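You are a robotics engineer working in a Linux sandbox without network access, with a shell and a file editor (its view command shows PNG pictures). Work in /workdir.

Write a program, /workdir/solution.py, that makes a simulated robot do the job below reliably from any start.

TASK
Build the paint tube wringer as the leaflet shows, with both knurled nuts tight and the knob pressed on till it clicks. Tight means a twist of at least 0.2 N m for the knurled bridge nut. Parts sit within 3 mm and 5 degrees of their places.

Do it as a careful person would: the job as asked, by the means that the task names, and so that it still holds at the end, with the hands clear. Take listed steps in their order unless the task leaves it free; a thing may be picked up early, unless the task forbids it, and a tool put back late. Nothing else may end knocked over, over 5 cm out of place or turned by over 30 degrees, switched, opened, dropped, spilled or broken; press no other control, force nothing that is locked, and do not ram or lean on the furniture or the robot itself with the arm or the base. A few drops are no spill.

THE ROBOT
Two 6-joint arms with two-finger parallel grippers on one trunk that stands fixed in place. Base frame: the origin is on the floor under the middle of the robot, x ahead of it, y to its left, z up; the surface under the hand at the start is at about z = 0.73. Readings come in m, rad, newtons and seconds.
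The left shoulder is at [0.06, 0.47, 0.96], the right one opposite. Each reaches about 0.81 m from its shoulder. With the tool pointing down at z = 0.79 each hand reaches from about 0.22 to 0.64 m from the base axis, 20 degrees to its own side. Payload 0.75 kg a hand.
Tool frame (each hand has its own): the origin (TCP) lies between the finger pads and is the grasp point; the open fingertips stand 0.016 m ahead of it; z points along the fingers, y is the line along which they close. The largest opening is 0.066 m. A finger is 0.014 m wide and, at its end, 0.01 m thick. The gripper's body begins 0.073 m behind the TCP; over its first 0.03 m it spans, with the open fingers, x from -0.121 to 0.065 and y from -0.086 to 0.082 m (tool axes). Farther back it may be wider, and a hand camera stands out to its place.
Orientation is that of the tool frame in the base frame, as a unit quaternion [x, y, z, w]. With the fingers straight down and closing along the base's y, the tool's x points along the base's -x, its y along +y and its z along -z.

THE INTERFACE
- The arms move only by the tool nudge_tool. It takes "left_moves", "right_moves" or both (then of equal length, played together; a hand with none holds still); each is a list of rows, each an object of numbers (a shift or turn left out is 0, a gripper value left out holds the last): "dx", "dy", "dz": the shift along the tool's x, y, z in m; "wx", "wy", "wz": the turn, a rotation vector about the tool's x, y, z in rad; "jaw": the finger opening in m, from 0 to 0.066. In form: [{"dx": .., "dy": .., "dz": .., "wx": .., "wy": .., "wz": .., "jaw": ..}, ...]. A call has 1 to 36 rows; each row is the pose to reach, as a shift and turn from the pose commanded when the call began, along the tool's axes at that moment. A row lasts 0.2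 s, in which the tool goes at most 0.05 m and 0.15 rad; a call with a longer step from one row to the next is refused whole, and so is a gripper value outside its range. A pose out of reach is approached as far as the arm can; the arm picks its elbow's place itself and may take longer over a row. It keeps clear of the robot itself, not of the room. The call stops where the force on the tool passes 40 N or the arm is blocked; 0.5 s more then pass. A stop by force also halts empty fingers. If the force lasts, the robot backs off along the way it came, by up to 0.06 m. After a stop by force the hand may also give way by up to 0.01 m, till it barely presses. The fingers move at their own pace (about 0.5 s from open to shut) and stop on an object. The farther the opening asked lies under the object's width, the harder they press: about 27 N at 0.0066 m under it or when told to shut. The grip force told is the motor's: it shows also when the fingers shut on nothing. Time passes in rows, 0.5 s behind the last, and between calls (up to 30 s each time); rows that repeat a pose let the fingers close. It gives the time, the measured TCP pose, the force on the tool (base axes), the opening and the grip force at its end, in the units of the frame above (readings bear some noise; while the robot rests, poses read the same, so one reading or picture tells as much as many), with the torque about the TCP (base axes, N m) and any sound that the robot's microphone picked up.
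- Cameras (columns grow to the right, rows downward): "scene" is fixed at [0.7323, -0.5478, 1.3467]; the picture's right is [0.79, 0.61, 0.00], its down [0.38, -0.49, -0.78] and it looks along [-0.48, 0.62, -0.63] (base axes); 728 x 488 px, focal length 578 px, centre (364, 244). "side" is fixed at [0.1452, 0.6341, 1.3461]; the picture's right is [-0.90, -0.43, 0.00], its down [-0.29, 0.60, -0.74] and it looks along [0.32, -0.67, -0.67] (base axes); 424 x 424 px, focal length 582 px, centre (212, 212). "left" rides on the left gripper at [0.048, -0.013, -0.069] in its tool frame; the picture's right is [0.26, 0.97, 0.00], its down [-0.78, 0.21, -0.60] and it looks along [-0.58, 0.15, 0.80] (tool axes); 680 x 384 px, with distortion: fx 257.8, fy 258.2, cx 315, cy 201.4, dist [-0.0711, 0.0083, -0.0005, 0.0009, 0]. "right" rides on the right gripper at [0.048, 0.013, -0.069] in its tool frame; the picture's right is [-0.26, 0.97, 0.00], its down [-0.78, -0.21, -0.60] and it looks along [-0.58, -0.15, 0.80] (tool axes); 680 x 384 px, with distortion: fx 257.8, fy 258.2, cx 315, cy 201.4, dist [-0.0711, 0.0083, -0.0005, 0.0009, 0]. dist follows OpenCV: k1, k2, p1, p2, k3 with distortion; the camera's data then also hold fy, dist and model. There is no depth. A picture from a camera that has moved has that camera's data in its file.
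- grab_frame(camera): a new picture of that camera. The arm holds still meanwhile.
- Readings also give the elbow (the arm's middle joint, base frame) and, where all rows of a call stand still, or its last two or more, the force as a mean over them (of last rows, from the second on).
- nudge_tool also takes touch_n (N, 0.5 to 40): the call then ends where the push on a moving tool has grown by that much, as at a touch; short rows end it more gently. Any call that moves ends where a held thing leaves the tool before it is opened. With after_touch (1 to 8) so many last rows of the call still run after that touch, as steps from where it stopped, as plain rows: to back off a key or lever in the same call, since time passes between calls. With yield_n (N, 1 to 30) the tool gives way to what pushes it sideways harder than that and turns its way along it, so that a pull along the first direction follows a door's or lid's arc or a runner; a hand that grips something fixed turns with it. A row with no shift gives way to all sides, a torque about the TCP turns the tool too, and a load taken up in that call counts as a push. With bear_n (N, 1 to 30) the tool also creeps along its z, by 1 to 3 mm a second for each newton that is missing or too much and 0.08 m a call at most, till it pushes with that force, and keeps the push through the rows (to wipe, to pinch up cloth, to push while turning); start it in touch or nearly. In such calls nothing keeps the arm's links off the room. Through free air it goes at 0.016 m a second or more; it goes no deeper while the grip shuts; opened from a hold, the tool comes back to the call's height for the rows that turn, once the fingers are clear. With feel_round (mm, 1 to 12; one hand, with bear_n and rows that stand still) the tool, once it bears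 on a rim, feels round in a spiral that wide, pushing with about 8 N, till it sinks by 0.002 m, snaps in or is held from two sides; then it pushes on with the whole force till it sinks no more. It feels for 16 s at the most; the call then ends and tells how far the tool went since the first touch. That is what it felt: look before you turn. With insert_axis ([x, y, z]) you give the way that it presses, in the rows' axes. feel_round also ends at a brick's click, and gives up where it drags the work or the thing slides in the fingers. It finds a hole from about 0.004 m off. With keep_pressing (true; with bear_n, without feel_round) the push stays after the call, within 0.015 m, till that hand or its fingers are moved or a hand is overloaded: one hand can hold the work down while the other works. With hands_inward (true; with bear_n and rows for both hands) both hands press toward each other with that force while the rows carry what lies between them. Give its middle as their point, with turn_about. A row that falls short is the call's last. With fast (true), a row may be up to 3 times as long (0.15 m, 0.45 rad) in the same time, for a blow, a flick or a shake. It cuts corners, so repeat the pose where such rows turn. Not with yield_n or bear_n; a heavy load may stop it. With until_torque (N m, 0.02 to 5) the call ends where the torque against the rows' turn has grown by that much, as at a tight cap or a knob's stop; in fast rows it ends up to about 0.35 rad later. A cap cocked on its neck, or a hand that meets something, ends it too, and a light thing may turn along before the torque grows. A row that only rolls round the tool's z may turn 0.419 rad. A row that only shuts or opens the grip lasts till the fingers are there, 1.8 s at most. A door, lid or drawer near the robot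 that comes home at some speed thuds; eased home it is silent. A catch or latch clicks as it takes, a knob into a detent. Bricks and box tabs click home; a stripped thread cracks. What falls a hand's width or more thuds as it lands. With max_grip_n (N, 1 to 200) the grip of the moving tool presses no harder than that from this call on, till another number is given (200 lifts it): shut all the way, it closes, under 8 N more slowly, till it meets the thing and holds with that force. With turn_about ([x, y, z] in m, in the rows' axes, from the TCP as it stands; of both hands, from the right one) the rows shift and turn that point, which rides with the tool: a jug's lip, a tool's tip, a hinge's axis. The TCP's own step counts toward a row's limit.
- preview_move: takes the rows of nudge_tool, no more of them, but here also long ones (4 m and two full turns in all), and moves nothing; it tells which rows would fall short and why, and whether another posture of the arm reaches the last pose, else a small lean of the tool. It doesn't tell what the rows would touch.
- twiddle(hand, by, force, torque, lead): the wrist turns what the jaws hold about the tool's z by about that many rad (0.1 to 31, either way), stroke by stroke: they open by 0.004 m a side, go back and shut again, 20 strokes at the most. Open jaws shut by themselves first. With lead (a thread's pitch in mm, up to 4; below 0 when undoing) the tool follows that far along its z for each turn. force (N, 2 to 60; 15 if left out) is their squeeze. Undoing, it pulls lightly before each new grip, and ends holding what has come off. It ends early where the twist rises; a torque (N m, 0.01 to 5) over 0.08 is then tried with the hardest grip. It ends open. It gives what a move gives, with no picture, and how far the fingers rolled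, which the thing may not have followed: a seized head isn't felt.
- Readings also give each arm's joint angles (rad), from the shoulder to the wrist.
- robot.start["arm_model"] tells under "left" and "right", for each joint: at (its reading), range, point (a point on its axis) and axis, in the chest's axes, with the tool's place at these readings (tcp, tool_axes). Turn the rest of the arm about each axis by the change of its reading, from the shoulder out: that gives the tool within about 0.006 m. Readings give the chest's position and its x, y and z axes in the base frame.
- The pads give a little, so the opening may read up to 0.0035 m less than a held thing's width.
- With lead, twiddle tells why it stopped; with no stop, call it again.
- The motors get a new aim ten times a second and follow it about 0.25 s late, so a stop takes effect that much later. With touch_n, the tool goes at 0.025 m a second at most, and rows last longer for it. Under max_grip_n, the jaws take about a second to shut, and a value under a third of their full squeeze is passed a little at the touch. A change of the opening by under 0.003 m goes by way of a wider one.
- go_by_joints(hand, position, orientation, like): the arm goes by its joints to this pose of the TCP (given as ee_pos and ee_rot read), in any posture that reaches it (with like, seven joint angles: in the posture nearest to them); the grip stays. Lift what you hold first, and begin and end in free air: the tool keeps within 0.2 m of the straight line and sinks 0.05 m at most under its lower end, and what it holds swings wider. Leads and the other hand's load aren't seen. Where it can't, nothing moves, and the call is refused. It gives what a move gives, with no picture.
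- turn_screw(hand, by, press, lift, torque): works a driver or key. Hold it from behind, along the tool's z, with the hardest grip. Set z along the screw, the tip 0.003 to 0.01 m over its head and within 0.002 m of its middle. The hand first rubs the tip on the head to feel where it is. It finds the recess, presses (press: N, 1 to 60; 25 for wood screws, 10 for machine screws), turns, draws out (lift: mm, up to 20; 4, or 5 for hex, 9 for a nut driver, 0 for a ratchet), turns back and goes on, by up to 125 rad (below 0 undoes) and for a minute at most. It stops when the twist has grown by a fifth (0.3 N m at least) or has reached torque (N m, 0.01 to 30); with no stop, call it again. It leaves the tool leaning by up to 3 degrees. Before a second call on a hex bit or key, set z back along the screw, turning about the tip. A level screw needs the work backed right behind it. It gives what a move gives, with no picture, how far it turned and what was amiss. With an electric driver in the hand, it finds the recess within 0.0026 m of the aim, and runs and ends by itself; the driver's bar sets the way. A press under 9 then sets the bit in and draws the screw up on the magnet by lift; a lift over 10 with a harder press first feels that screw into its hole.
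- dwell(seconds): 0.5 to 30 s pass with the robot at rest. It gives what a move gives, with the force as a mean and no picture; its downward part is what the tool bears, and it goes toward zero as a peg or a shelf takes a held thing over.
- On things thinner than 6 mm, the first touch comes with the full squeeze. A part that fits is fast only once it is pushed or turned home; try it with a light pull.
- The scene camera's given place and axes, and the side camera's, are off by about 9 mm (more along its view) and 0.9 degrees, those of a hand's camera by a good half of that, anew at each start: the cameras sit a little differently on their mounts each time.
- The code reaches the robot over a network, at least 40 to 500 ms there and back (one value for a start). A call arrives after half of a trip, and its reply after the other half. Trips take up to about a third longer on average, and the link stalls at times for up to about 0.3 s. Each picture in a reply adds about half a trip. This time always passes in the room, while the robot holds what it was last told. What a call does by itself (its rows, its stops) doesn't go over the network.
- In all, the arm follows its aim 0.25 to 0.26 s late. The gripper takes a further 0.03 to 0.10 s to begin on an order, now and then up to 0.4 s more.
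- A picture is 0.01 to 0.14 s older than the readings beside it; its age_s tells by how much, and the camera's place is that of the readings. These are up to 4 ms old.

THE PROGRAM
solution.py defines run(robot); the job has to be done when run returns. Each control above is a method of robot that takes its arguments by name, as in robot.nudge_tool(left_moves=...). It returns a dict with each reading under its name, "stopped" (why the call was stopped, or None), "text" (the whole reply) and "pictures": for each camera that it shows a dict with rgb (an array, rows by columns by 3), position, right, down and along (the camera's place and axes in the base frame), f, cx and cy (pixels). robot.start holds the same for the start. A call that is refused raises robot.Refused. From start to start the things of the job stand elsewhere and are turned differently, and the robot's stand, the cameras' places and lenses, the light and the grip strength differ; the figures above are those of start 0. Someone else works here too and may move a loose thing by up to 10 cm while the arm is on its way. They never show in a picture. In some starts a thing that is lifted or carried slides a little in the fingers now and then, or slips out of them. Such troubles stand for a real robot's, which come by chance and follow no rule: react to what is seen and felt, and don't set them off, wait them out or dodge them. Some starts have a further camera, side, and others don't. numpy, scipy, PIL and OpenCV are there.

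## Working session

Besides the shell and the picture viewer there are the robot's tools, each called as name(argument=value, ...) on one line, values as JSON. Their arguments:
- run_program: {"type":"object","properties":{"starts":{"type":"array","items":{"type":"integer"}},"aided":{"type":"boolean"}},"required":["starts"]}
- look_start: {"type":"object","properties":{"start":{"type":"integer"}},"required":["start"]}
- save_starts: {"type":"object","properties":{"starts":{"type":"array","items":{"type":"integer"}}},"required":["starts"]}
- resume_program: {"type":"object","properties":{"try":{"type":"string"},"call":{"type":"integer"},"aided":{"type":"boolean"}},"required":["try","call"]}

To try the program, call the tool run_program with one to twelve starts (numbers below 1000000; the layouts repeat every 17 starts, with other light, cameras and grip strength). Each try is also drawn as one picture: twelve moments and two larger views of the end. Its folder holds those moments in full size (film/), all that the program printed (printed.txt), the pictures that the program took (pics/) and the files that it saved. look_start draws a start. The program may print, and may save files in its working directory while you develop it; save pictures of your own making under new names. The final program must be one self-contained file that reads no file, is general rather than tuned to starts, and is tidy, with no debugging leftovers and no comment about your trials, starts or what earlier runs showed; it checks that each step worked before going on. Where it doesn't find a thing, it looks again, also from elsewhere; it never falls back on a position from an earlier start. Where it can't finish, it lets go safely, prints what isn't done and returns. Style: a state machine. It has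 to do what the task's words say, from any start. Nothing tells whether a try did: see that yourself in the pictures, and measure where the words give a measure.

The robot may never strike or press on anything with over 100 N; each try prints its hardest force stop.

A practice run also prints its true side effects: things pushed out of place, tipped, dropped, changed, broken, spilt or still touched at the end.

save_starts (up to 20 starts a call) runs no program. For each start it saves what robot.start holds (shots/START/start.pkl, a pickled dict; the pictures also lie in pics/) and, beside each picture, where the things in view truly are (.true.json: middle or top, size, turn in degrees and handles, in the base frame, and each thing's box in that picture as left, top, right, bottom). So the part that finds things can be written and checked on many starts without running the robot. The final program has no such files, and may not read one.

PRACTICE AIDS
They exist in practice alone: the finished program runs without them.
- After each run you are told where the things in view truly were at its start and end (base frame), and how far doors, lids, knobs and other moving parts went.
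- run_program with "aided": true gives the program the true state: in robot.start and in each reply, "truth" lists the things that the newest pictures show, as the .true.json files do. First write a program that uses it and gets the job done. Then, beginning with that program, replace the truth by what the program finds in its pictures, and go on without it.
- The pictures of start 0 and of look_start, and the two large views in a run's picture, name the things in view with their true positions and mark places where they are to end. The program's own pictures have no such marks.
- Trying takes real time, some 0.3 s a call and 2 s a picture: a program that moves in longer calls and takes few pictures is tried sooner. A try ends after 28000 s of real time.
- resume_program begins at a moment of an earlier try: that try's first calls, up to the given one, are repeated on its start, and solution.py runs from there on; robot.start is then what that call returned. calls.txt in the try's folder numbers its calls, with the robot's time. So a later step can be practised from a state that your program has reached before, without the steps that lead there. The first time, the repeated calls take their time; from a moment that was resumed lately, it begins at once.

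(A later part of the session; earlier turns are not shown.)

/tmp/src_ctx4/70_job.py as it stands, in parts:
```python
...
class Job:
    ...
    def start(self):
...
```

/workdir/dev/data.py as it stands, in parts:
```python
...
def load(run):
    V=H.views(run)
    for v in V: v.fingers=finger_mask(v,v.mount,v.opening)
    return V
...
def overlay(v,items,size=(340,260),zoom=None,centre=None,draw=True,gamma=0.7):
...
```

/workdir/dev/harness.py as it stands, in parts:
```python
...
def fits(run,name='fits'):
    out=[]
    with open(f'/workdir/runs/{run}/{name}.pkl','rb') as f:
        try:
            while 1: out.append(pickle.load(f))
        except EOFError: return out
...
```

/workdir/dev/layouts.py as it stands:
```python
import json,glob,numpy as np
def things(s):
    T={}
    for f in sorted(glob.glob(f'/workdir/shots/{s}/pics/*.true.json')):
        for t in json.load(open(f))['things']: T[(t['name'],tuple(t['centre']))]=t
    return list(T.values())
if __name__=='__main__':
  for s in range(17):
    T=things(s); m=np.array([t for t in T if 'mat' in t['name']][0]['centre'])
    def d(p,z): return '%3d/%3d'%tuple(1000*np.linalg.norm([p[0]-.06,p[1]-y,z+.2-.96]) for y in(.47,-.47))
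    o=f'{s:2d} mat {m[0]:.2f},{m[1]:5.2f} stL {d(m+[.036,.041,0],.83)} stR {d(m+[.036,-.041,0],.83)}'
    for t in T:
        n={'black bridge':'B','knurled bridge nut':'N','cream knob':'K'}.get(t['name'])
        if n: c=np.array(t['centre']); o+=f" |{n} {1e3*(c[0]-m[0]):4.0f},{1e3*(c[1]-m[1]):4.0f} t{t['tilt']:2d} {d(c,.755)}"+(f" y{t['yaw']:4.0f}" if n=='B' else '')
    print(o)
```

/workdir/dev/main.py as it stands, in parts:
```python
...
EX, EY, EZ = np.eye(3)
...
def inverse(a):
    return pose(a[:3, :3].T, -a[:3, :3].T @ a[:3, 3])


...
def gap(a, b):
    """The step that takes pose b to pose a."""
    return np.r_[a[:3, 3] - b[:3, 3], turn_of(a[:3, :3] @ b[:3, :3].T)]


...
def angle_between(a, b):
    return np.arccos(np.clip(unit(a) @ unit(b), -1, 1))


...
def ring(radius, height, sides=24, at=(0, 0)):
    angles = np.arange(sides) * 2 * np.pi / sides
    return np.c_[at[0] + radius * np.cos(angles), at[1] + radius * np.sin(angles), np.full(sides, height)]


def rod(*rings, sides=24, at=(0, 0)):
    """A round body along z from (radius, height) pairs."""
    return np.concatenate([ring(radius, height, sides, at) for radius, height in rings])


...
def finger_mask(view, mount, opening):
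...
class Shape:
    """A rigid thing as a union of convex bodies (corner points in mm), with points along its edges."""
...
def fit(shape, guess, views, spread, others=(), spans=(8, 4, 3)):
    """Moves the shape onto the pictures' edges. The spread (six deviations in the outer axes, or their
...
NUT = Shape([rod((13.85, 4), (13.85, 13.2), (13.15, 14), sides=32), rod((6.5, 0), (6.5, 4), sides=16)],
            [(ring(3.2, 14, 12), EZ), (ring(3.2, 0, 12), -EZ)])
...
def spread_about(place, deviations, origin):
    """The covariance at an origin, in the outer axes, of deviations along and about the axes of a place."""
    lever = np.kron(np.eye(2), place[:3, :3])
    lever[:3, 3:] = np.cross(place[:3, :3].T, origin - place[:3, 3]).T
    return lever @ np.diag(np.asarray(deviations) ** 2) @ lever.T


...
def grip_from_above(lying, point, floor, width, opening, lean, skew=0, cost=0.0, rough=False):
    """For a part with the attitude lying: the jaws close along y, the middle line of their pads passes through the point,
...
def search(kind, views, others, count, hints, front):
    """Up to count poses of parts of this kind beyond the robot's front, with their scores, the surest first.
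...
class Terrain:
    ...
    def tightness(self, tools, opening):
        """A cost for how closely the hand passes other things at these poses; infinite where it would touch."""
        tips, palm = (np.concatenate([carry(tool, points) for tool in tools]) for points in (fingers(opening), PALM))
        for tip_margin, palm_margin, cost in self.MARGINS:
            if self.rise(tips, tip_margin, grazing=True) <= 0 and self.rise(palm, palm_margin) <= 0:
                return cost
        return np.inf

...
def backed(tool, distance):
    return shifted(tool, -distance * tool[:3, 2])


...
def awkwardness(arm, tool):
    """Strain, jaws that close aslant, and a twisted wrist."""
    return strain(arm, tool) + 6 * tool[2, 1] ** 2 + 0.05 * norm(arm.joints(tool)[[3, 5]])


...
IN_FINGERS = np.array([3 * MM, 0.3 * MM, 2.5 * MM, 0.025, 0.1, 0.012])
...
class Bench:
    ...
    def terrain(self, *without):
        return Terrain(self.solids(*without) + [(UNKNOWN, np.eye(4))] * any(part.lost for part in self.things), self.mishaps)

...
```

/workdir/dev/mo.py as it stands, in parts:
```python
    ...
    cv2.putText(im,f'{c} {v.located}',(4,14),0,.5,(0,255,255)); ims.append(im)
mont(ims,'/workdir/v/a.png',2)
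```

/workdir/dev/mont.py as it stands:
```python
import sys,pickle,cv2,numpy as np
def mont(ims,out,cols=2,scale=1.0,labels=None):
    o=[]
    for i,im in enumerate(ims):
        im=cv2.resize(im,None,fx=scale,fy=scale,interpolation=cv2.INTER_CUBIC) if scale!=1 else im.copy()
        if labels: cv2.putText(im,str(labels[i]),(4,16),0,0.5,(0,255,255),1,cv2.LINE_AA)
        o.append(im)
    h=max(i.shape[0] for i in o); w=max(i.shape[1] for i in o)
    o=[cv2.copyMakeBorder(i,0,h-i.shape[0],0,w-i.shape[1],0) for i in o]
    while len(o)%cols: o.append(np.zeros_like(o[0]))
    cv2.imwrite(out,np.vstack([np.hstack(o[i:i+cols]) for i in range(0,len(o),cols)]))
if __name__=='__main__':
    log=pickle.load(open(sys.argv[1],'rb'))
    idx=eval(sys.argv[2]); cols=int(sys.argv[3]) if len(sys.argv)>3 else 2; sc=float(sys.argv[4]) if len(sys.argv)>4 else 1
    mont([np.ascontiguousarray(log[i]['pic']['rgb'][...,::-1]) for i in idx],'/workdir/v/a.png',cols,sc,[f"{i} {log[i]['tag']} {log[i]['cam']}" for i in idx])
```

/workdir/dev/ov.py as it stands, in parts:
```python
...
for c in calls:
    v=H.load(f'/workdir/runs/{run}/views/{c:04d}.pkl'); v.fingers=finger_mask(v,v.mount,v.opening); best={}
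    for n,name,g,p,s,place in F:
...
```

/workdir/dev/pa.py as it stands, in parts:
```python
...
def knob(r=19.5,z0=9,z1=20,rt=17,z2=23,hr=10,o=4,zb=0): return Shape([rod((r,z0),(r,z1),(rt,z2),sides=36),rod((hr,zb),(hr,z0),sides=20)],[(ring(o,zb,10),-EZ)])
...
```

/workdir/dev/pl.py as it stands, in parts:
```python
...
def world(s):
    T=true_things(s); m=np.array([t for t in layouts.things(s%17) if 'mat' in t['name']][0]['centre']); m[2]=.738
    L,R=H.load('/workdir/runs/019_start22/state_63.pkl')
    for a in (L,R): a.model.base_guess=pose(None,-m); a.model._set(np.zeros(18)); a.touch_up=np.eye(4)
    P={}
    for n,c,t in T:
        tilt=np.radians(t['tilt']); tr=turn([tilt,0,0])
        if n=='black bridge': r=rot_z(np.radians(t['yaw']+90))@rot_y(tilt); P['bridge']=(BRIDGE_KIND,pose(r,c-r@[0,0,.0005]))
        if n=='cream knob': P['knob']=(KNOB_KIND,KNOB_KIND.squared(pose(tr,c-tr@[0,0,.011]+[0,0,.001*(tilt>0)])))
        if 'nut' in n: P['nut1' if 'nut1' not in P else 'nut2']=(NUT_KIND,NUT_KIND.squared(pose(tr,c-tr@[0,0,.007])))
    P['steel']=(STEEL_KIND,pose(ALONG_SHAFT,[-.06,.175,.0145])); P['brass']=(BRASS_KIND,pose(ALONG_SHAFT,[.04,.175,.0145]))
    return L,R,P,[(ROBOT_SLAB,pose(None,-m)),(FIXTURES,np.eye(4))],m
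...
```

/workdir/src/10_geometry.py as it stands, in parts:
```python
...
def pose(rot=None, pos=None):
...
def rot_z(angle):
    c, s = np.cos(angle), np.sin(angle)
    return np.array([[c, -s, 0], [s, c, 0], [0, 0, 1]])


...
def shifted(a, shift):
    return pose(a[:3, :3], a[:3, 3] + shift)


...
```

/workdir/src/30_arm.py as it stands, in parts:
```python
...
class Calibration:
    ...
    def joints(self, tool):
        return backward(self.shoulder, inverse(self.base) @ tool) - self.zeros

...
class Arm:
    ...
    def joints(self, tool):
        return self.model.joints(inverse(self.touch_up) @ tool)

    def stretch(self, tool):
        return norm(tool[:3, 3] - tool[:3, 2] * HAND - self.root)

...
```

```bash
cd /workdir/dev; python3 - <<'X'
from data import *
import pickle
s=pickle.load(open('/workdir/shots/10/start.pkl','rb'))
print(s['arm_model']['right']['range'])
for m in H.fits('041_start61','moves'):
    if 752<=m['n']<=757: print(m['n'],(m['cmd'][-1]*1e3).round(0),(m['q']*1e3).round(0),(m['aim']*1e3).round(0),(m['lag'][1]*1e3).round(0))
job=H.load('/workdir/runs/041_start61/state_791.pkl'); b=job.bench; knob=job.part
print(H.fmt(b.frame.place),np.degrees(b.right.model.zeros))
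way_in=b.frame.place[:3,:3]@knob.way_in; goal=shifted(job.at(knob.seat),way_in*3*MM); T=b.terrain(knob); res=[]
for arm in b.arms:
  for lean in range(-70,71,5):
    g=grip_from_above(np.eye(3),(0,0,14),8,37.6,50,lean)
    for a in range(0,360,5):
        tool=goal@pose(rot_z(np.radians(a)))@g.shut
        if tool[2,2]>-.2 or arm.stretch(tool)>.6: continue
        q=arm.joints(tool); path=[backed(tool,d) for d in (0,.008,.02,.045)]+[shifted(tool,way_in*d) for d in (.02,.04)]
        c=T.tightness(path,.047)
        if c<np.inf: res.append((round(q[1],3),arm.side,lean,a,round(np.degrees(np.arccos(-tool[2,2]))),round(arm.stretch(tool),3),c,q[3:].round(2).tolist(),bool((tool@arm.model.mount)[:3,2]@way_in<0)))
for r in sorted(r for r in res if r[-1])[:40:2]: print(*r)
X
grep -E "^75[45] " ../runs/041_start61/replies.txt | cut -c1-600
```

```text
[[-3.05433, 3.05433], [-1.81514, 1.22173], [0.0, 0.0], [0.03491, 3.10669], [-3.05433, 3.05433], [-1.8326, 2.19911], [-3.05433, 3.05433]]
752 [  835.  1208.   675.   717.   580. -1396.] [  827.  1218.   698.   718.   583. -1407.] [  828.  1219.   704.   732.   573. -1418.] [-26.  15.]
753 [  837.  1218.   655.   703.   585. -1379.] [  831.  1232.   669.   695.   593. -1375.] [  830.  1228.   684.   718.   578. -1401.] [-26.  15.]
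754 [  841.  1235.   618.   678.   596. -1348.] [  833.  1236.   662.   691.   589. -1369.] [  834.  1246.   647.   693.   589. -1370.] [-26.  15.]
756 [  835.  1209.   646.   680.   591. -1357.] [  834.  1236.   658.   683.   589. -1360.] [  834.  1235.   664.   690.   585. -1369.] [-26.  15.]
757 [  804.  1044.   864.   760.   570. -1460.] [  813.  1066.   866.   777.   566. -1478.] [  810.  1085.   872.   778.   562. -1482.] [-26.  15.]
<-3.6,1.0,-0.0 y-3 t0> [ 0.5 -0.   0.2  4.5 -2.   0.8]
0.927 left 70 130 44 0.531 0.7 [0.82, 1.08, -3.06] True
0.934 left 70 140 53 0.517 3.0 [1.04, 1.07, 2.96] True
0.952 left 70 120 36 0.548 0.7 [0.61, 1.16, -2.81] True
0.99 left 65 135 50 0.54 0.7 [0.9, 1.19, 3.13] True
1.003 left 65 125 42 0.555 0.7 [0.71, 1.24, -2.91] True
1.023 left 65 120 38 0.564 0.7 [0.62, 1.29, -2.79] True
1.063 left 60 135 52 0.557 3.0 [0.88, 1.32, -3.1] True
1.065 left 70 105 25 0.581 0.0 [0.35, 1.41, -2.49] True
1.084 left 60 125 45 0.571 0.7 [0.72, 1.38, -2.88] True
1.11 left 60 120 41 0.579 0.7 [0.64, 1.43, -2.77] True
1.134 right 45 135 60 0.56 3.0 [-2.54, 0.05, 1.49] True
1.136 right 45 130 57 0.564 0.7 [0.42, 0.12, -1.4] True
1.138 right 50 135 57 0.565 3.0 [-0.99, 0.17, -0.05] True
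1.141 right -40 310 61 0.561 3.0 [1.59, 0.17, 0.55] True
1.142 right -50 310 54 0.569 0.7 [-0.35, 0.21, 2.52] True
1.144 right -45 305 55 0.569 0.7 [0.44, 0.22, 1.77] True
1.148 right -40 305 58 0.566 3.0 [1.13, 0.23, 1.07] True
1.15 left 60 115 38 0.588 0.0 [0.57, 1.51, -2.66] True
1.153 right -50 305 51 0.575 0.7 [-0.05, 0.3, 2.26] True
1.156 right 55 135 55 0.572 3.0 [-0.89, 0.3, -0.13] True
754 nudge_tool {'right_moves': 3} clock: 1516.0 | right_ee_pos: [0.4899, 0.1079, 0.7717] | right_contact_force: [-1.7, -3.0, -1.0] | right_ft_torque: [-0.05, 0.03, 0.03] | right_gripper_width: 0.0363 | right_gripper_force: 28.3 | right_joint angles: [0.834, 1.234, 0.0, 0.667, 0.691, 0.586, -1.372] | right joints allow a turn about the tool's z of: [0.0, 0.0]
755 nudge_tool {'right_moves': 4} clock: 1517.1 | right_ee_pos: [0.4898, 0.1082, 0.7716] | right_contact_force: [-1.7, -1.9, 0.2] | right_ft_torque: [-0.04, 0.02, 0.01] | right_gripper_width: 0.0363 | right_gripper_force: 28.1 | right_joint angles: [0.834, 1.234, 0.0, 0.668, 0.691, 0.583, -1.372] | right hand out of reach, approached as far as the arm can: row 1 (row 1: joint 2 at its end (1 is at the shoulder); short by 0.003 m and 0.0 rad) | right joints allow a turn about the tool's z of: [4.363, -1.571]
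```

```bash
cd /workdir/dev; cat > t5.py <<'X'
from data import *
job=H.load('/workdir/runs/041_start61/state_791.pkl'); b=job.bench; knob=job.part
way_in=b.frame.place[:3,:3]@knob.way_in; goal=shifted(job.at(knob.seat),way_in*3*MM); T=b.terrain(knob); res=[]
for arm in b.arms:
  for lean in range(-55,56,5):
    g=grip_from_above(np.eye(3),(0,0,14),8,37.6,50,lean)
    for a in np.arange(0,360,2.5):
        tool=goal@pose(rot_z(np.radians(a)))@g.shut
        if tool[2,2]>-.2 or arm.stretch(tool)>.6: continue
        q=arm.joints(tool); path=[backed(tool,d) for d in (0,.008,.02,.045)]+[shifted(tool,way_in*d) for d in (.02,.04)]
        c=T.tightness(path,.047)
        if c<np.inf and q[4]>.3 and abs(q[3])<2: res.append((round(q[1],3),arm.side,lean,a,round(np.degrees(np.arccos(-tool[2,2]))),round(arm.stretch(tool),3),c,q[3:].round(2).tolist(),round(((tool@arm.model.mount)[:3,2]@way_in),2),round(awkwardness(arm,tool),1)))
for r in sorted(r for r in res)[:24]: print(*r)
X
python3 t5.py
```

```text
1.148 left -55 317.5 56 0.572 3.0 [0.91, 1.44, 0.04] 0.01 3.8
1.148 left -55 320.0 58 0.57 3.0 [0.95, 1.44, -0.01] 0.01 3.9
1.148 left 55 137.5 56 0.572 3.0 [0.91, 1.44, -3.1] -0.93 3.9
1.151 left -55 315.0 55 0.575 3.0 [0.87, 1.45, 0.09] 0.01 3.7
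1.151 left 55 135.0 55 0.575 3.0 [0.87, 1.45, -3.05] -0.93 3.8
1.153 right -50 305.0 51 0.575 0.7 [-0.05, 0.3, 2.26] -0.07 2.7
1.153 right 50 125.0 51 0.575 0.7 [-0.05, 0.3, -0.88] -0.96 2.6
1.155 left -55 312.5 53 0.577 3.0 [0.84, 1.46, 0.15] 0.01 3.6
1.155 left 55 132.5 53 0.577 3.0 [0.84, 1.46, -3.0] -0.93 3.7
1.156 right -55 315.0 55 0.572 3.0 [-0.89, 0.3, 3.01] 0.02 3.6
1.156 right 55 135.0 55 0.572 3.0 [-0.89, 0.3, -0.13] -0.94 3.5
1.158 right -55 312.5 53 0.574 3.0 [-0.7, 0.32, 2.84] 0.02 3.5
1.158 right 55 132.5 53 0.574 3.0 [-0.7, 0.32, -0.3] -0.94 3.3
1.16 right -45 300.0 52 0.575 0.0 [0.45, 0.33, 1.81] -0.15 2.2
1.16 right 45 120.0 52 0.575 0.0 [0.45, 0.33, -1.33] -0.98 2.2
1.161 right -40 300.0 56 0.571 3.0 [0.92, 0.31, 1.34] -0.24 2.0
1.161 right 40 120.0 56 0.571 0.7 [0.92, 0.31, -1.8] -0.99 2.0
1.162 left -55 310.0 51 0.58 0.7 [0.8, 1.48, 0.2] 0.01 3.6
1.162 left 55 130.0 51 0.58 0.7 [0.8, 1.48, -2.94] -0.93 3.7
1.162 right -55 310.0 51 0.577 0.7 [-0.53, 0.35, 2.7] 0.02 3.4
1.162 right -50 302.5 50 0.578 0.7 [0.04, 0.35, 2.2] -0.07 2.7
1.162 right 50 122.5 50 0.578 0.7 [0.04, 0.35, -0.94] -0.96 2.6
1.162 right 55 130.0 51 0.577 0.7 [-0.53, 0.35, -0.45] -0.94 3.3
1.163 right 35 125.0 62 0.564 0.7 [1.56, 0.3, -2.51] -0.99 2.3
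```

```bash
cd /workdir/dev; ls ../runs/041_start61/views | tail -60 | tr '\n' ' '; du -sh ../runs; df -h /workdir | tail -1; for s in 58 60 63; do ls ../runs/041_start$s/views | tail -18 | tr '\n' ' '; echo; done
```

```text
0164.pkl 0173.pkl 0176.pkl 0197.pkl 0201.pkl 0205.pkl 0207.pkl 0209.pkl 0211.pkl 0214.pkl 0225.pkl 0227.pkl 0236.pkl 0242.pkl 0245.pkl 0254.pkl 0270.pkl 0291.pkl 0316.pkl 0365.pkl 0385.pkl 0404.pkl 0408.pkl 0432.pkl 0439.pkl 0442.pkl 0449.pkl 0467.pkl 0487.pkl 0546.pkl 0584.pkl 0609.pkl 0630.pkl 0652.pkl 0671.pkl 0675.pkl 0780.pkl 0782.pkl 0784.pkl 0787.pkl 0789.pkl 0791.pkl 0797.pkl 0799.pkl 0801.pkl 0804.pkl 0806.pkl 0808.pkl 0836.pkl 0838.pkl 0840.pkl 0843.pkl 0845.pkl 0847.pkl 0853.pkl 0855.pkl 0857.pkl 0860.pkl 0862.pkl 0864.pkl 3.0G	../runs
/dev/vda        252G  4.4G   77G   6% /
0145.pkl 0156.pkl 0158.pkl 0168.pkl 0174.pkl 0177.pkl 0198.pkl 0202.pkl 0205.pkl 0211.pkl 0214.pkl 0523.pkl 0723.pkl 0725.pkl 0727.pkl 0730.pkl 0732.pkl 0734.pkl 
0531.pkl 0553.pkl 0577.pkl 0596.pkl 0615.pkl 0633.pkl 0658.pkl 0675.pkl 0692.pkl 0711.pkl 0730.pkl 0734.pkl 0799.pkl 0801.pkl 0803.pkl 0806.pkl 0808.pkl 0810.pkl 
0552.pkl 0571.pkl 0587.pkl 0611.pkl 0634.pkl 0651.pkl 0668.pkl 0684.pkl 0703.pkl 0707.pkl 0711.pkl 0717.pkl 0766.pkl 0768.pkl 0770.pkl 0773.pkl 0775.pkl 0777.pkl 
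```

```bash
cd /workdir; cp runs/019_start22/state_63.pkl dev/arms.pkl; sed -i "s#/workdir/runs/019_start22/state_63.pkl#/workdir/dev/arms.pkl#" dev/pl.py; for d in runs/0[0-3]*; do case $d in runs/039*) ;; *) rm -rf $d/views $d/pics $d/film;; esac; done; du -sh runs shots; for r in runs/041_start* runs/039_start{39,41,45}; do n=$(awk '/heard: snap/{f=1} f&&/measure knob/{print $1, $NF; exit}' $r/log.txt); set -- $n; echo $r $n $(ls $r/views/$(printf %04d ${1:-0}).pkl 2>/dev/null); done
```

```text
2.0G	runs
76M	shots
runs/041_start53 739 0.592
runs/041_start58 702 0.0934
runs/041_start60 781 0
runs/041_start61
runs/041_start62 919 0.509
runs/041_start63 745 0.13
runs/041_start64 859 0.228
runs/041_start65 731 0.283
runs/039_start39 788 0.509 runs/039_start39/views/0788.pkl
runs/039_start41 664 0.325
runs/039_start45 1065 0.499
```

```bash
cd /workdir/dev; python3 - <<'X'
from data import *
import re
for r in sorted(glob.glob('/workdir/runs/041_start*'))+sorted(glob.glob('/workdir/runs/039_start*')):
    run=r.split('/')[-1]; F=H.fits(run); L=open(r+'/log.txt').read().splitlines(); o=''
    for i,l in enumerate(L[:-1]):
        w=l.split()
        if len(w)>2 and w[1]=='measure' and ('== state' in L[i+1] and any(k in L[i+1] for k in('lower_in','start_nut','press_on','finish')) or 'not sit' in L[i+1]):
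            n=int(w[0]); e=[f[4] for f in F if f[0]==n and f[1]!='FRAME']
            o+=f' {w[2][:5]} {e[-1]:.2f}/{float(w[-1]):.2f}'
    print(run,o)
X
```

```text
041_start53  steel 0.63/0.63 brass 0.74/0.72 bridg 0.70/0.68 left 0.67/0.65 right 0.65/0.65 knob 0.60/0.59
041_start58  steel 0.70/0.69 brass 0.63/0.63 bridg 0.63/0.63 left 0.67/0.65 right 0.63/0.60 knob 0.58/0.09
041_start60  steel 0.61/0.61 brass 0.56/0.56 bridg 0.64/0.64 left 0.66/0.64 right 0.65/0.65 knob 0.56/0.00
041_start61  steel 0.69/0.69 brass 0.52/0.52 bridg 0.69/0.69 left 0.66/0.64 right 0.59/0.57
041_start62  steel 0.86/0.85 brass 0.79/0.78 bridg 0.75/0.75 left 0.69/0.69 right 0.68/0.68 knob 0.61/0.51
041_start63  steel 0.71/0.71 brass 0.58/0.57 bridg 0.68/0.68 left 0.70/0.68 right 0.66/0.66 knob 0.61/0.13
041_start64  steel 0.66/0.66 brass 0.55/0.55 bridg 0.74/0.74 left 0.65/0.64 right 0.64/0.64 knob 0.55/0.23
041_start65  steel 0.78/0.78 brass 0.65/0.65 bridg 0.57/0.57 left 0.73/0.73 right 0.72/0.72 knob 0.62/0.28
039_start34  steel 0.68/0.66 brass 0.57/0.56 bridg 0.70/0.70 left 0.71/0.67 right 0.75/0.74Traceback (most recent call last):
  File "<stdin>", line 4, in <module>
  File "/workdir/dev/harness.py", line 58, in fits
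    with open(f'/workdir/runs/{run}/{name}.pkl','rb') as f:
         ~~~~^^^^^^^^^^^^^^^^^^^^^^^^^^^^^^^^^^^^^^^^
FileNotFoundError: [Errno 2] No such file or directory: '/workdir/runs/039_start35/fits.pkl'
```

```bash
cd /workdir/runs; awk '$1>=230 && $1<=241 || $1>=433 && $1<=443 || $1>=474 && $1<=486' 041_start63/log.txt | grep -v candid | cut -c1-130; grep -E "^(23[7-9]|240|43[89]|44[0-3]) " 041_start63/replies.txt | sed -E 's/(left|right)_//g; s/\| joint angles.*//; s/ft_torque[^|]*\|//' | cut -c1-200; echo;  awk '$1>=170 && $1<=184' 041_start64/log.txt | cut -c1-130; grep -E "^18[1-5] " 041_start64/replies.txt | sed -E 's/(left|right)_//g; s/\| joint angles.*//; s/ft_torque[^|]*\|//' | cut -c1-200
```

```text
230 frame [-0.0 0.5 -0.1|0.0 -0.0 0.5] 0.612
230 measure bridge [0.4 0.1 -0.2|0.2 0.0 -0.7] 0.683
230 == state 230 start_nut left nut t=435.5
230 plan -0.0787 left <115.3,158.8,18.5 y135 t5> <36.3,40.2,101.5 y-59 t5>
233 measure left nut [0.3 0.2 -0.0|-0.2 -0.3 -0.1] 0.709
236   settle [0.224 -0.728 0.763] 0.816
236 at grip left nut [-0.2 0.7 -0.8|0.3 -0.0 0.2] [-3.8 1.6 1.4]
239 load left nut [-0.8 0.9 -0.1|-0.9 -0.1 -0.1] 0.665 0.0263
240 !! heard: thud stopped in row 11 (left hand): the held thing left the tool; the commanded pose is now the measured one
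240 TROUBLE stopped in row 11 (left hand): the held thing left the tool; the commanded pose is now the measured one
240 == state 240 recover left nut t=455.1
433 frame [0.0 -0.2 -0.0|-0.0 0.0 0.1] 0.645
433 measure left nut [0.0 0.4 0.3|-0.1 -0.3 -0.0] 0.676
433 == state 433 start_nut right nut t=842.5
433 plan 3.58 left <-104.3,-209.2,19.4 y120 t30> <30.6,-41.5,102.4 y-160 t30>
436 measure right nut [0.1 0.1 0.0|-0.2 -0.1 0.2] 0.661
439   settle [0.221 -0.00231 0.195] 0.245
439 at grip right nut [-0.2 -0.0 -0.2|0.1 0.0 0.1] [-1.7 4.2 1.2]
442 TROUBLE the right nut left the fingers
442 == state 442 recover right nut t=856.5
443 !! stopped in row 2 (left hand): the held thing left the tool; the commanded pose is now the measured one
443 TROUBLE stopped in row 2 (left hand): the held thing left the tool; the commanded pose is now the measured one
443 == state 443 recover right nut t=857.5
474 found frame <-0.3,0.8,-0.0 y0 t0> 0.351
474 found right nut <-100.9,-214.4,-0.0 y-0 t0> 0.716
474 found knob <-55.9,-330.6,-8.0 y-0 t0> 0.402
474 == state 474 start_nut right nut t=939.5
474 plan 3.61 left <-102.6,-208.1,19.4 y105 t30> <30.6,-41.3,102.4 y-160 t30>
478 measure right nut [0.0 0.2 0.0|-0.2 -0.0 0.2] 0.673
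481   settle [-0.0447 0.266 -0.704] 0.282
481 at grip right nut [0.1 -0.3 0.7|0.2 0.0 -0.0] [-2.3 3.9 1.3]
484 load right nut [-1.1 0.7 0.7|-0.5 0.7 -0.3] 0.654 0.0263
237 nudge_tool {'moves': 3} clock: 450.8 | ee_pos: [0.5536, 0.2377, 0.7536] | contact_force: [-4.0, 1.4, 1.5] | mean force: [-4.27, 1.9, 1.0] |  gripper_width: 0.0263 | gripper_force: 33.2 
238 nudge_tool {'moves': 4} clock: 452.2 | ee_pos: [0.5537, 0.2377, 0.7798] | contact_force: [-0.1, 0.7, -2.0] |  gripper_width: 0.0263 | gripper_force: 32.9 
239 grab_frame {'camera': 'left'} taken
240 nudge_tool {'moves': 36} clock: 455.1 | ee_pos: [0.5431, 0.2184, 0.8653] | contact_force: [2.6, -2.2, 1.2] |  gripper_width: 0.0 | gripper_force: 26.2 
438 nudge_tool {'moves': 3} clock: 852.8 | ee_pos: [0.3291, -0.1298, 0.7627] | contact_force: [-2.5, 4.3, 1.5] |  gripper_width: 0.0399 | gripper_force: 0.0 
439 nudge_tool {'moves': 2} clock: 853.8 | ee_pos: [0.33, -0.1328, 0.7572] | contact_force: [-1.7, 4.2, 1.2] |  gripper_width: 0.0399 | gripper_force: 0.0 
440 nudge_tool {'moves': 3} clock: 855.1 | ee_pos: [0.3305, -0.1324, 0.757] | contact_force: [-1.3, 5.4, 2.0] | mean force: [-2.16, 5.12, 1.43] |  gripper_width: 0.0259 | gripper_force: 33.4 
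441 nudge_tool {'moves': 4} clock: 856.5 | ee_pos: [0.3312, -0.1314, 0.7788] | contact_force: [2.6, -5.8, -2.1] |  gripper_width: 0.0005 | gripper_force: 25.6 
442 grab_frame {'camera': 'left'} taken
443 nudge_tool {'moves': 2} clock: 857.5 | ee_pos: [0.331, -0.1308, 0.7773] | contact_force: [-0.3, -0.1, 0.4] |  gripper_width: 0.0005 | gripper_force: 25.5 

170 laid [-0.0 0.4 1.7|0.2 0.2 -0.1] [0.2 1.2 6.1]
173 plan 0.16 left <-70.0,-111.0,20.8 y180 t6> <27.0,0.3,88.5 y90 t0>
177 measure bridge [0.8 -0.4 -0.5|-0.3 -0.2 0.1] 0.494
180   settle [0.674 -0.9 0.0927] 1.13
181   settle [0.518 -0.763 0.115] 0.966
181 at grip bridge [-0.5 0.7 -0.1|0.3 0.4 0.1] [-2.4 4.9 3.9]
184 TROUBLE the bridge left the fingers
184 == state 184 recover bridge t=372.0
181 nudge_tool {'moves': 2} clock: 368.7 | ee_pos: [0.3183, -0.0345, 0.7605] | contact_force: [-2.4, 4.9, 3.9] |  gripper_width: 0.0553 | gripper_force: 1.3 
182 nudge_tool {'moves': 3} clock: 370.1 | ee_pos: [0.3208, -0.0367, 0.7609] | contact_force: [-2.2, 3.6, 2.5] | mean force: [-2.17, 3.59, 2.41] |  gripper_width: 0.0457 | gripper_force: 32.8 
183 nudge_tool {'moves': 4} clock: 372.0 | ee_pos: [0.3168, -0.0325, 0.7822] | contact_force: [-0.1, -0.3, -1.7] |  gripper_width: 0.0 | gripper_force: 26.3 
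184 grab_frame {'camera': 'left'} taken
185 nudge_tool {'moves': 2} clock: 372.9 | ee_pos: [0.3165, -0.0316, 0.7823] | contact_force: [-1.6, 2.2, 0.4] |  gripper_width: 0.0 | gripper_force: 25.6 
```

```bash
cd /workdir/dev; cat > th.py <<'X'
# threading attempts: wiggles and end offsets; first in-hand correction
import sys,glob,re
for f in sorted(glob.glob(f'/workdir/runs/{sys.argv[1]}/log.txt')):
    o=''; w_=0
    for l in open(f):
        w=l.split()
        if len(w)<2: continue
        if w[1]=='==' and w[4] in('lower_in','start_nut','press_on'): o+=' |'+w[5][:3]; w_=0
        if w[1]=='wiggle': w_+=1
        if w[1]=='threaded':
            g=[float(x) for x in re.search(r'\[(.*)\]',l).group(1).split()]
            o+=f' w{w_}({g[0]:.1f},{g[1]:.1f},{g[2]:.1f})'; w_=0
    print(f.split('/')[3][9:],o)
X
python3 th.py "041*"; python3 th.py "039*" | cut -c1-260
```

```text
53  |ste w0(1.3,-1.4,-0.6) |bra w7(0.4,0.8,1.2) |bri w0(0.2,-0.9,0.9) |lef w0(0.8,0.5,5.1) |rig w0(2.8,1.0,4.8) |kno w0(-0.4,-0.5,-0.2)
58  |ste w3(-0.5,-1.8,1.9) |bra w0(0.4,-0.3,1.2) |bri w14(-0.1,0.7,3.6) w1(0.1,0.7,0.8) |lef w0(-0.6,1.3,5.1) |rig w0(0.1,-0.4,6.4) |kno w3(0.2,-3.1,0.2) |kno
60  |ste w0(0.4,1.5,0.5) |bra w0(0.5,1.5,0.6) |bri w0(0.1,0.2,0.8) |lef w3(-0.1,1.0,6.6) w4(4.8,0.4,9.6) w4(2.3,-4.1,9.6) w0(-0.5,-0.3,6.3) |rig w1(1.7,1.5,4.8) |kno w0(0.2,-0.6,0.0) |kno
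61  |ste w8(0.2,-0.8,0.5) |bra w0(0.8,-2.1,-0.6) |bri w2(-0.4,0.0,0.3) |lef w0(-0.6,0.5,6.1) |rig w0(-0.5,0.5,5.8) |kno w9(-3.4,-7.2,-8.3) |kno |kno |kno |kno
62  |ste w0(-0.2,0.6,1.2) |bra w2(0.2,1.4,1.1) |bri w7(-0.1,0.5,3.3) w0(0.5,0.7,0.3) |lef w1(3.3,0.8,4.9) |rig w0(0.2,2.4,4.6) |kno w0(0.2,-0.3,0.1)
63  |ste w7(-0.1,0.5,0.9) |bra w0(0.6,1.4,0.2) |bri w0(0.1,0.9,0.1) |lef |lef w1(-0.7,0.5,5.5) |rig |rig w0(1.6,0.3,6.0) |kno w0(0.1,-1.3,-0.1) |kno
64  |ste w0(0.3,-0.5,0.8) |bra w1(0.1,-0.6,0.8) |bri |bri w1(0.7,-1.2,-0.4) |lef w0(-1.0,1.3,4.7) |rig w6(-1.1,-6.4,9.9) w0(-0.7,0.6,6.1) |kno w0(1.3,1.4,-0.1) |kno
65  |ste w0(0.9,-0.0,-0.5) |bra w0(0.4,-0.7,0.3) |bri w4(0.2,1.0,2.0) |lef w0(1.0,0.2,6.0) |rig w1(2.8,0.5,4.8) |kno w0(0.5,-2.6,0.2)
34  |ste w0(-0.0,-0.9,0.6) |bra w0(-0.3,0.6,1.1) |bri w0(0.4,-0.2,0.1) |lef w4(4.0,-2.5,9.8) w0(-0.9,0.9,5.5) |rig w2(-0.6,1.0,5.1) |kno |kno |kno |kno |kno |kno |kno |kno |kno |kno |kno |kno
35  |ste w0(1.6,1.9,-9.9) |bra w1(-0.1,-0.8,1.3) |bri w0(0.1,0.3,0.4) |lef w0(0.3,0.3,5.6) |rig w4(2.2,2.4,8.5) w1(-0.6,3.4,4.5) |kno |kno |kno |kno w0(-0.6,-1.3,-0.5) |kno |kno |kno |kno |kno |kno |kno |kno
39  |ste w0(-0.1,-1.2,0.8) |bra w0(0.5,-1.0,-0.4) |bri |bri |bri w0(-0.5,0.0,-0.1) |lef w0(-0.5,-0.0,6.1) |rig w0(-0.9,1.8,5.0) |kno w0(0.8,-1.2,-0.0)
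41  |ste w0(0.4,1.6,0.6) |bra w2(0.0,-2.1,-2.9) |bri w0(0.1,0.8,0.1) |lef w0(-0.5,1.9,5.5) |rig w0(-0.3,-0.3,6.3) |kno w0(-0.5,-1.8,2.2)
44  |ste w0(0.4,1.4,0.2) |bra w0(0.4,1.1,0.4) |bri |bri |bri |bri |bri |bri |bri |bri |bri |bri |bri |bri
45  |ste w2(2.0,9.8,-1.2) |bra w0(0.5,0.3,0.0) |bri |bri |bri w0(-0.1,0.0,0.3) |lef w2(2.6,0.3,4.6) |rig w3(-0.1,3.7,4.4) |kno w2(-0.5,-1.9,0.5)
```

```bash
cd /workdir/runs; show(){ awk -v p="$2" '$0~"== state.*start_nut "p{f=1} f&&/run_nut_down/{f=0} f' $1/log.txt | grep -v -E "settle|candid" | cut -c1-105; }; show 041_start62 left; show 041_start53 right; show 041_start60 left | awk 'NR>12' | head -48
```

```text
233 == state 233 start_nut left nut t=432.8
233 plan 5.7 left <-142.8,-25.0,19.1 y90 t35> <29.3,39.6,102.1 y-176 t35>
237 measure left nut [-0.0 -0.5 0.0|0.0 0.0 0.0] 0
243 found left nut <-122.6,40.3,-0.0 y0 t0> 0.756
243 plan 5.72 left <-122.6,48.1,19.1 y90 t35> <29.3,39.6,102.1 y-176 t35>
247 measure left nut [0.0 0.5 0.1|-0.3 0.2 0.1] 0.649
250 at grip left nut [0.6 0.3 -0.2|-0.3 0.1 -0.1] [-1.6 2.2 1.1]
253 load left nut [-1.8 0.1 1.7|-0.2 -1.0 0.0] 0.719 0.0264
257 load left nut [-0.6 0.2 1.1|-0.5 0.2 0.0] 0.684 0.0257
257 frame [0.1 0.5 -0.1|0.0 0.0 -0.2] 0.553
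258 slide 18.3 [-0.0378 0.686 15.5] [4.7 -4.3 -1.6]
259 slide 16.3 [0.0688 0.802 14.4] [1.5 -0.8 1.1]
262 slide 14.3 [-0.0688 -0.513 12.7] [0.1 0.9 0.2]
263 slide 12.3 [0.292 -1.05 12.5] [0.2 -0.7 1.2]
267 slide 10.3 [0.983 -1.37 9.43] [0.8 -0.6 -0.3]
271 slide 8.3 [0.93 -0.592 9.23] [-1 0 -0.3]
273 slide 6.3 [1.04 -0.624 9.03] [0 -0.7 4.7]
274 slide 4.3 [1.13 -0.718 9.03] [-1.1 0.7 4.3]
274   wiggle
276 slide 3.3 [2.58 1.09 5.11] [-1.6 1.8 1.7]
277 load left nut [-0.6 0.1 0.7|-0.4 -1.5 0.1] 0.68 0.0257
277 frame [0.6 -0.1 -0.0|0.0 0.0 0.5] 0.583
277 threaded [3.3 0.778 4.91] 1.41
435 == state 435 start_nut right nut t=806.8
435 plan 5.16 left <-147.8,-176.1,19.1 y120 t35> <29.6,-42.0,102.1 y-169 t35>
438 measure right nut [0.2 -0.2 -0.1|-0.1 0.0 -0.2] 0.693
443 at grip right nut [0.0 -0.6 0.5|-0.1 0.1 0.1] [-1.6 3 1]
446 load right nut [-1.3 0.1 1.8|-0.5 -0.8 0.1] 0.698 0.0258
449 load right nut [-0.1 -0.0 0.1|0.1 -0.2 -0.0] 0.694 0.0258
449 frame [-0.1 0.5 -0.1|0.0 0.0 0.3] 0.501
450 slide 18.3 [-1.49 -0.13 17.6] [-1.4 1.1 0.5]
452 slide 14.8 [0.288 1.58 11.6] [-3.9 5.3 -0.3]
456 slide 12.8 [0.868 1.05 9.36] [-0.1 0.9 1.2]
460 slide 10.8 [1.59 0.74 7.73] [2.9 -1.3 -0.7]
462 slide 8.8 [1.68 0.654 6.62] [0.7 -0.6 0.6]
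464 slide 6.8 [1.49 0.728 5.84] [1.7 -2.2 2.6]
465 load right nut [-1.1 0.4 1.5|-1.0 -2.8 0.1] 0.68 0.0259
465 frame [-0.1 -0.0 -0.1|-0.0 0.0 -0.1] 0.51
465 threaded [2.8 1.02 4.76] 1.29
239 slide 6.8 [-0.00123 -0.318 9.23] [1.4 -1.3 7]
240 slide 4.8 [0.122 -0.285 9.22] [-0.7 -0.6 8.2]
240   wiggle
242 slide 3.8 [-0.141 -1.32 8.51] [0.1 -0.6 7.7]
242   wiggle
244 slide 2.8 [-0.0298 -1.85 8.53] [-0.2 0.5 9.2]
244   wiggle
246 slide 1.8 [-1.05 -1.07 4.42] [1.2 -1 7.9]
247 load left nut [-2.6 -0.0 -1.6|-0.3 -14.7 0.0] 0.744 0.0266
247 frame [0.0 -0.2 -0.1|-0.0 -0.0 -0.2] 0.809
247 threaded [-0.138 0.972 6.63] 14.7
249 load left nut [-0.2 0.0 0.1|-0.2 -0.5 0.0] 0.742 0.0266
249 frame [-0.1 0.3 -0.1|-0.0 -0.0 0.1] 0.792
250 slide 18.3 [-0.996 0.558 17.3] [0.7 -1 0.8]
252 slide 14.8 [1.05 -0.0746 14.9] [0.7 -0.7 0.6]
253 slide 12.8 [1.24 0.00101 13.1] [-0.3 0.1 -0.4]
255 slide 10.8 [0.501 0.416 12.6] [0.1 -0.8 0.8]
259 slide 8.8 [0.311 0.163 9.57] [2.5 -1.3 5.5]
260 slide 6.8 [0.311 0.163 9.57] [-0.7 0 4.3]
261 slide 4.8 [0.512 0.165 9.57] [0.6 -1 10]
262 slide 2.8 [0.676 0.123 9.49] [0.2 0 11.1]
262   wiggle
264 slide 1.8 [2.48 -0.0273 9.72] [-3.9 1.7 8.9]
264   wiggle
266 slide 0.8 [3.48 0.686 9.51] [-1.5 -0.6 9.4]
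266   wiggle
268 slide -0.2 [3.19 0.862 9.09] [-3.8 1.3 8.6]
268   wiggle
270 slide -1.2 [4.6 0.158 8.53] [-0.5 0.9 8.1]
271 load left nut [-0.7 0.0 -1.3|-0.3 -4.1 0.0] 0.751 0.0266
271 frame [0.2 0.1 -0.1|-0.0 -0.0 0.0] 0.742
271 threaded [4.82 0.374 9.64] 3.32
273 load left nut [-0.1 -0.0 0.1|-0.1 0.1 0.0] 0.758 0.0266
273 frame [-0.0 -0.6 0.0|-0.0 -0.0 0.3] 0.791
274 slide 18.3 [-0.651 0.399 17.6] [-3.1 1.6 0.4]
276 slide 14.8 [0.744 -0.586 14.8] [-2.1 0.9 -0.1]
277 slide 12.8 [1.25 -0.883 12.5] [-1.5 0.7 -0.9]
281 slide 10.8 [-0.426 -0.103 9.92] [0.9 0 -0.2]
283 slide 8.8 [1.01 -0.403 9.73] [0.4 -1 0]
284 slide 6.8 [1.44 -0.52 9.54] [0.1 0.8 3.7]
285 slide 4.8 [1.55 -0.595 9.53] [-0.1 0.3 8.5]
285   wiggle
287 slide 3.8 [2.55 -1.23 9.55] [-1.9 1.2 5.1]
287   wiggle
289 slide 2.8 [2.48 -2.05 9.17] [-0.9 -0.1 8.1]
289   wiggle
291 slide 1.8 [2.55 -3.32 8.87] [-2.5 0.4 5.9]
291   wiggle
```

```bash
cd /workdir/dev; ls ../runs/041_start62/views/02[5-7]* ../runs/041_start53/views/04[4-6]* ../runs/041_start60/views/02[2-9]* ../runs/041_start65/views/0[45]* 2>/dev/null | sed 's#../runs/041_start##; s#/views/#:#; s/.pkl//' | tr '\n' ' '; grep -E "load (left|right) nut" ../runs/041_start65/log.txt | cut -c1-90
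```

```text
53:0446 53:0449 53:0465 60:0221 60:0224 60:0230 60:0233 60:0247 60:0249 60:0271 60:0273 60:0294 60:0296 62:0253 62:0257 62:0277 65:0413 65:0430 65:0448 65:0452 65:0455 65:0461 65:0463 65:0472 65:0478 65:0482 65:0492 65:0507 65:0529 65:0548 65:0568 65:0595 219 load left nut [-0.7 0.5 1.2|-0.4 -1.0 -0.0] 0.752 0.0265
223 load left nut [-0.1 0.0 0.3|0.1 -0.1 -0.0] 0.772 0.0265
236 load left nut [-0.2 0.1 0.2|-0.1 -0.4 -0.0] 0.767 0.0265
461 load right nut [0.3 -0.6 1.0|1.4 2.2 -0.1] 0.467 0.0262
463 load right nut [0.3 -0.5 -0.2|1.1 0.5 -0.1] 0.511 0.0262
478 load right nut [-0.9 0.3 1.4|-0.2 -0.8 -0.1] 0.75 0.0264
482 load right nut [-0.1 0.1 0.3|-0.0 -0.1 -0.1] 0.716 0.0264
492 load right nut [-1.0 0.2 1.4|-0.4 -1.5 -0.0] 0.686 0.0264
```

```bash
cd /workdir/dev; python3 - <<'X'
from data import *
import main
ims=[]
for run,c in (('041_start62',253),('041_start62',277),('041_start53',465),('041_start60',233),('041_start65',492),('041_start60',271)):
    v=H.load(f'/workdir/runs/{run}/views/{c:04d}.pkl'); v.fingers=finger_mask(v,v.mount,v.opening)
    n,name,g,p,s,place=[f for f in H.fits(run) if f[0]==c and f[1]=='NUT'][0]
    im=overlay(v,[(NUT,v.place@inverse(place)@p)],(450,340),zoom=3.6); cv2.putText(im,f'{run} {c} {s:.2f}',(4,14),0,.5,(0,255,255)); ims.append(im)
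mont(ims,'/workdir/v/a.png',3)
X
```

```text
(no output)
```

View /workdir/v/a.png

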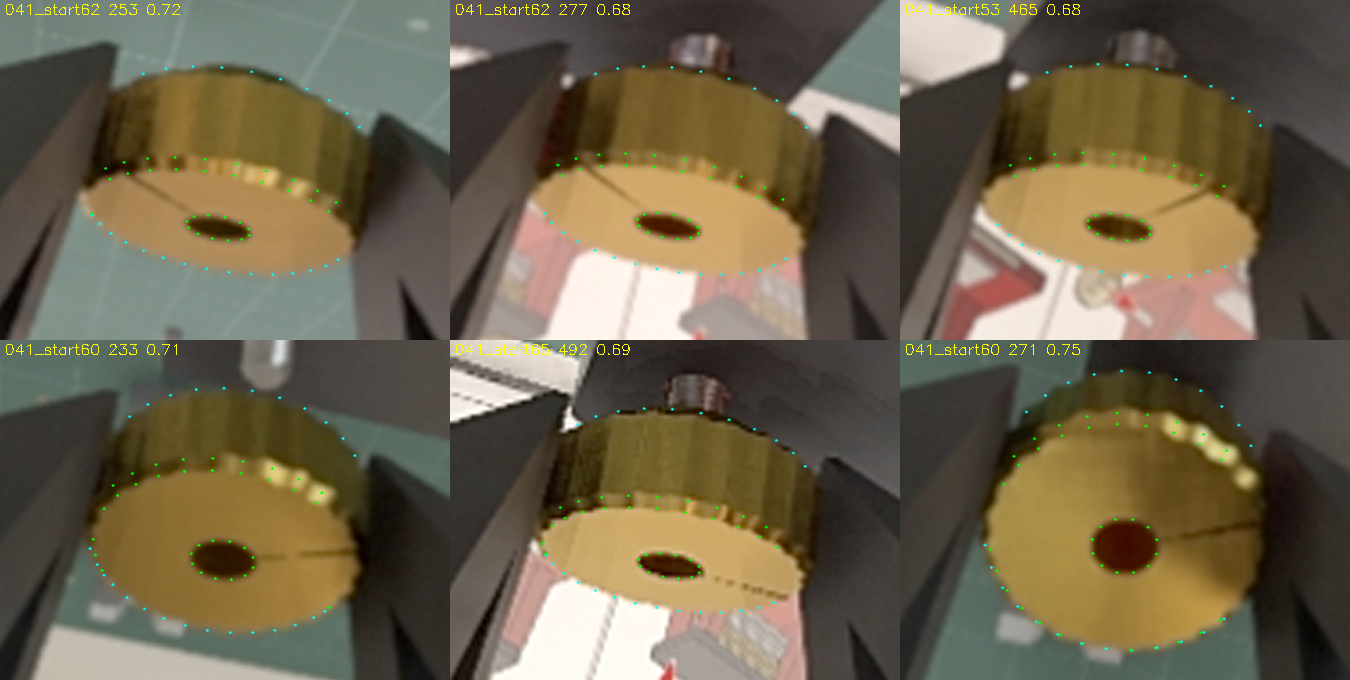

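```bash
cd /workdir/dev; cat > rn.py <<'X'
from data import *
import main,os
def first_loads(word,shape,pat='04[1-9]*'):
    out=[]
    for r in sorted(glob.glob(f'/workdir/runs/{pat}'))+sorted(glob.glob('/workdir/runs/039_start*')):
        run=r.split('/')[-1]
        if not os.path.exists(r+'/fits.pkl') or not os.path.exists(r+'/log.txt'): continue
        F=H.fits(run); fresh=False
        for l in open(r+'/log.txt'):
            w=l.split()
            if len(w)<3: continue
            if w[1]=='at': fresh=word in l
            if w[1]=='load' and fresh:
                fresh=False; c=int(w[0]); f=f'{r}/views/{c:04d}.pkl'
                if os.path.exists(f):
                    v=H.load(f); v.fingers=finger_mask(v,v.mount,v.opening)
                    n,name,g,p,s,place=[f for f in F if f[0]==c and f[1]==shape][0]
                    if s>.4: out.append((run,c,v,v.place@inverse(place)@g))
    return out
def bias(sh,G,verbose=False):
    B=[]
    for run,c,v,g in G:
        p=g
        for _ in range(3): p,s=fit(sh,p,[v],spread_about(v.tool,IN_FINGERS,p[:3,3]),(),(6,3))
        d=gap(inverse(v.tool)@p,inverse(v.tool)@g); B.append(np.r_[d[:3]*1e3,np.degrees(d[3:]),s*10])
        if verbose: print(run,c,round(np.degrees(angle_between(v.place[:3,3]-g[:3,3],g[:3,2]))),B[-1])
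    print('median',np.median(B,0),'sd',np.std(B,0))
if __name__=='__main__':
  G=first_loads('nut','NUT'); print(len(G)); bias(NUT,G,True)
  def build(r,rt,zb,zc,zt,h): return Shape([rod((r,zb),(r,zc),(rt,zt),sides=32), rod((6.5,0),(6.5,4),sides=16)],[(ring(h,zt,12),EZ),(ring(3.2,0,12),-EZ)])
  for r,rt,zb,zc,zt,h in ((13.6,12.9,4,13.2,14,3.1),(13.4,12.8,4,13.2,14,3.1),(13.6,12.9,4.4,13.2,14,3.0),(13.5,12.8,4.5,13.2,14,3.0)):
    print(r,rt,zb,zc,zt,h); bias(build(r,rt,zb,zc,zt,h),G)
X
python3 rn.py
```

```text
25
041_start53 232 45 [-0.9 -0.1  1.3  0.3 -1.8 -0.   6.8]
041_start53 446 63 [-1.7  0.3  2.4 -0.8 -1.   0.1  7. ]
041_start58 523 19 [ 1.3 -1.   1.1  1.3  8.7  0.1  7.2]
041_start60 230 47 [-2.2  0.9  2.3 -1.1 -1.4 -0.1  6.8]
041_start60 514 56 [-2.8  0.7  3.  -0.5 -1.5 -0.4  7.5]
041_start61 225 48 [-1.2  1.   4.7 -2.5 -1.3  0.3  7.3]
041_start61 242 22 [ 0.1  0.  -0.1  0.1 -1.6 -0.   6.9]
041_start61 439 31 [-0.3 -0.   0.6  0.2 -1.2  0.   6.8]
041_start62 253 62 [-2.3  0.2  2.3 -0.2 -1.4 -0.1  7.3]
041_start63 239 37 [-1.4  1.1  0.5 -0.5 -1.  -0.1  7. ]
041_start63 281 37 [-1.3  1.3  0.6 -1.3 -1.4 -0.1  7.4]
041_start63 484 58 [-2.1  1.   1.9 -0.1 -0.3 -0.7  7.3]
041_start64 266 49 [-1.9  0.6  2.3 -0.7 -1.5 -0.1  7. ]
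041_start64 473 31 [-0.7 -0.   0.4 -0.4 -0.7 -0.   7.6]
041_start65 219 45 [-1.   0.5  1.6 -0.3 -1.5 -0.1  7.6]
041_start65 461 51 [ 1.  -1.5  0.2  3.4  3.3 -0.3  4.9]
041_start65 478 63 [-1.6  0.5  2.3 -0.3 -1.2 -0.3  7.7]
039_start34 202 18 [ 0.6 -0.5 -1.1  0.5  0.2 -0.1  6.8]
039_start34 372 41 [-2.2 -0.4  1.1  0.8 -1.4 -0.   8.1]
039_start39 287 23 [-1.1  0.6  0.3 -0.4 -1.4  0.2  5.7]
039_start39 469 51 [-3.   0.9  3.7 -0.7 -1.  -0.2  7.1]
039_start41 245 22 [ 2.3  0.5 -0.3 -2.4  1.4 -0.3  7.3]
039_start41 263 47 [-0.7  0.1  2.   0.  -1.8 -0.   7.6]
039_start41 474 20 [ 1.8  0.4  1.3 -0.5  5.7  0.1  7.2]
039_start45 310 56 [-2.4  0.5  2.6 -0.2 -0.9 -0.2  7.3]
median [-1.2  0.5  1.3 -0.3 -1.2 -0.1  7.2] sd [1.4 0.6 1.3 1.1 2.5 0.2 0.6]
13.6 12.9 4 13.2 14 3.1
median [-0.6  0.3  0.4 -0.3 -1.6 -0.   7.2] sd [1.4 0.6 1.3 1.2 2.8 0.2 0.6]
13.4 12.8 4 13.2 14 3.1
median [-0.5  0.   0.1 -0.1 -0.8 -0.1  7.7] sd [1.6 0.5 1.6 1.  3.6 0.2 0.9]
13.6 12.9 4.4 13.2 14 3.0
median [-0.1  0.2  0.  -0.1 -1.2 -0.   7.2] sd [1.4 0.5 1.4 1.1 3.2 0.2 0.7]
13.5 12.8 4.5 13.2 14 3.0
median [ 0.4 -0.  -0.6 -0.  -1.  -0.   7.3] sd [1.4 0.5 1.4 1.1 3.  0.2 0.7]
```

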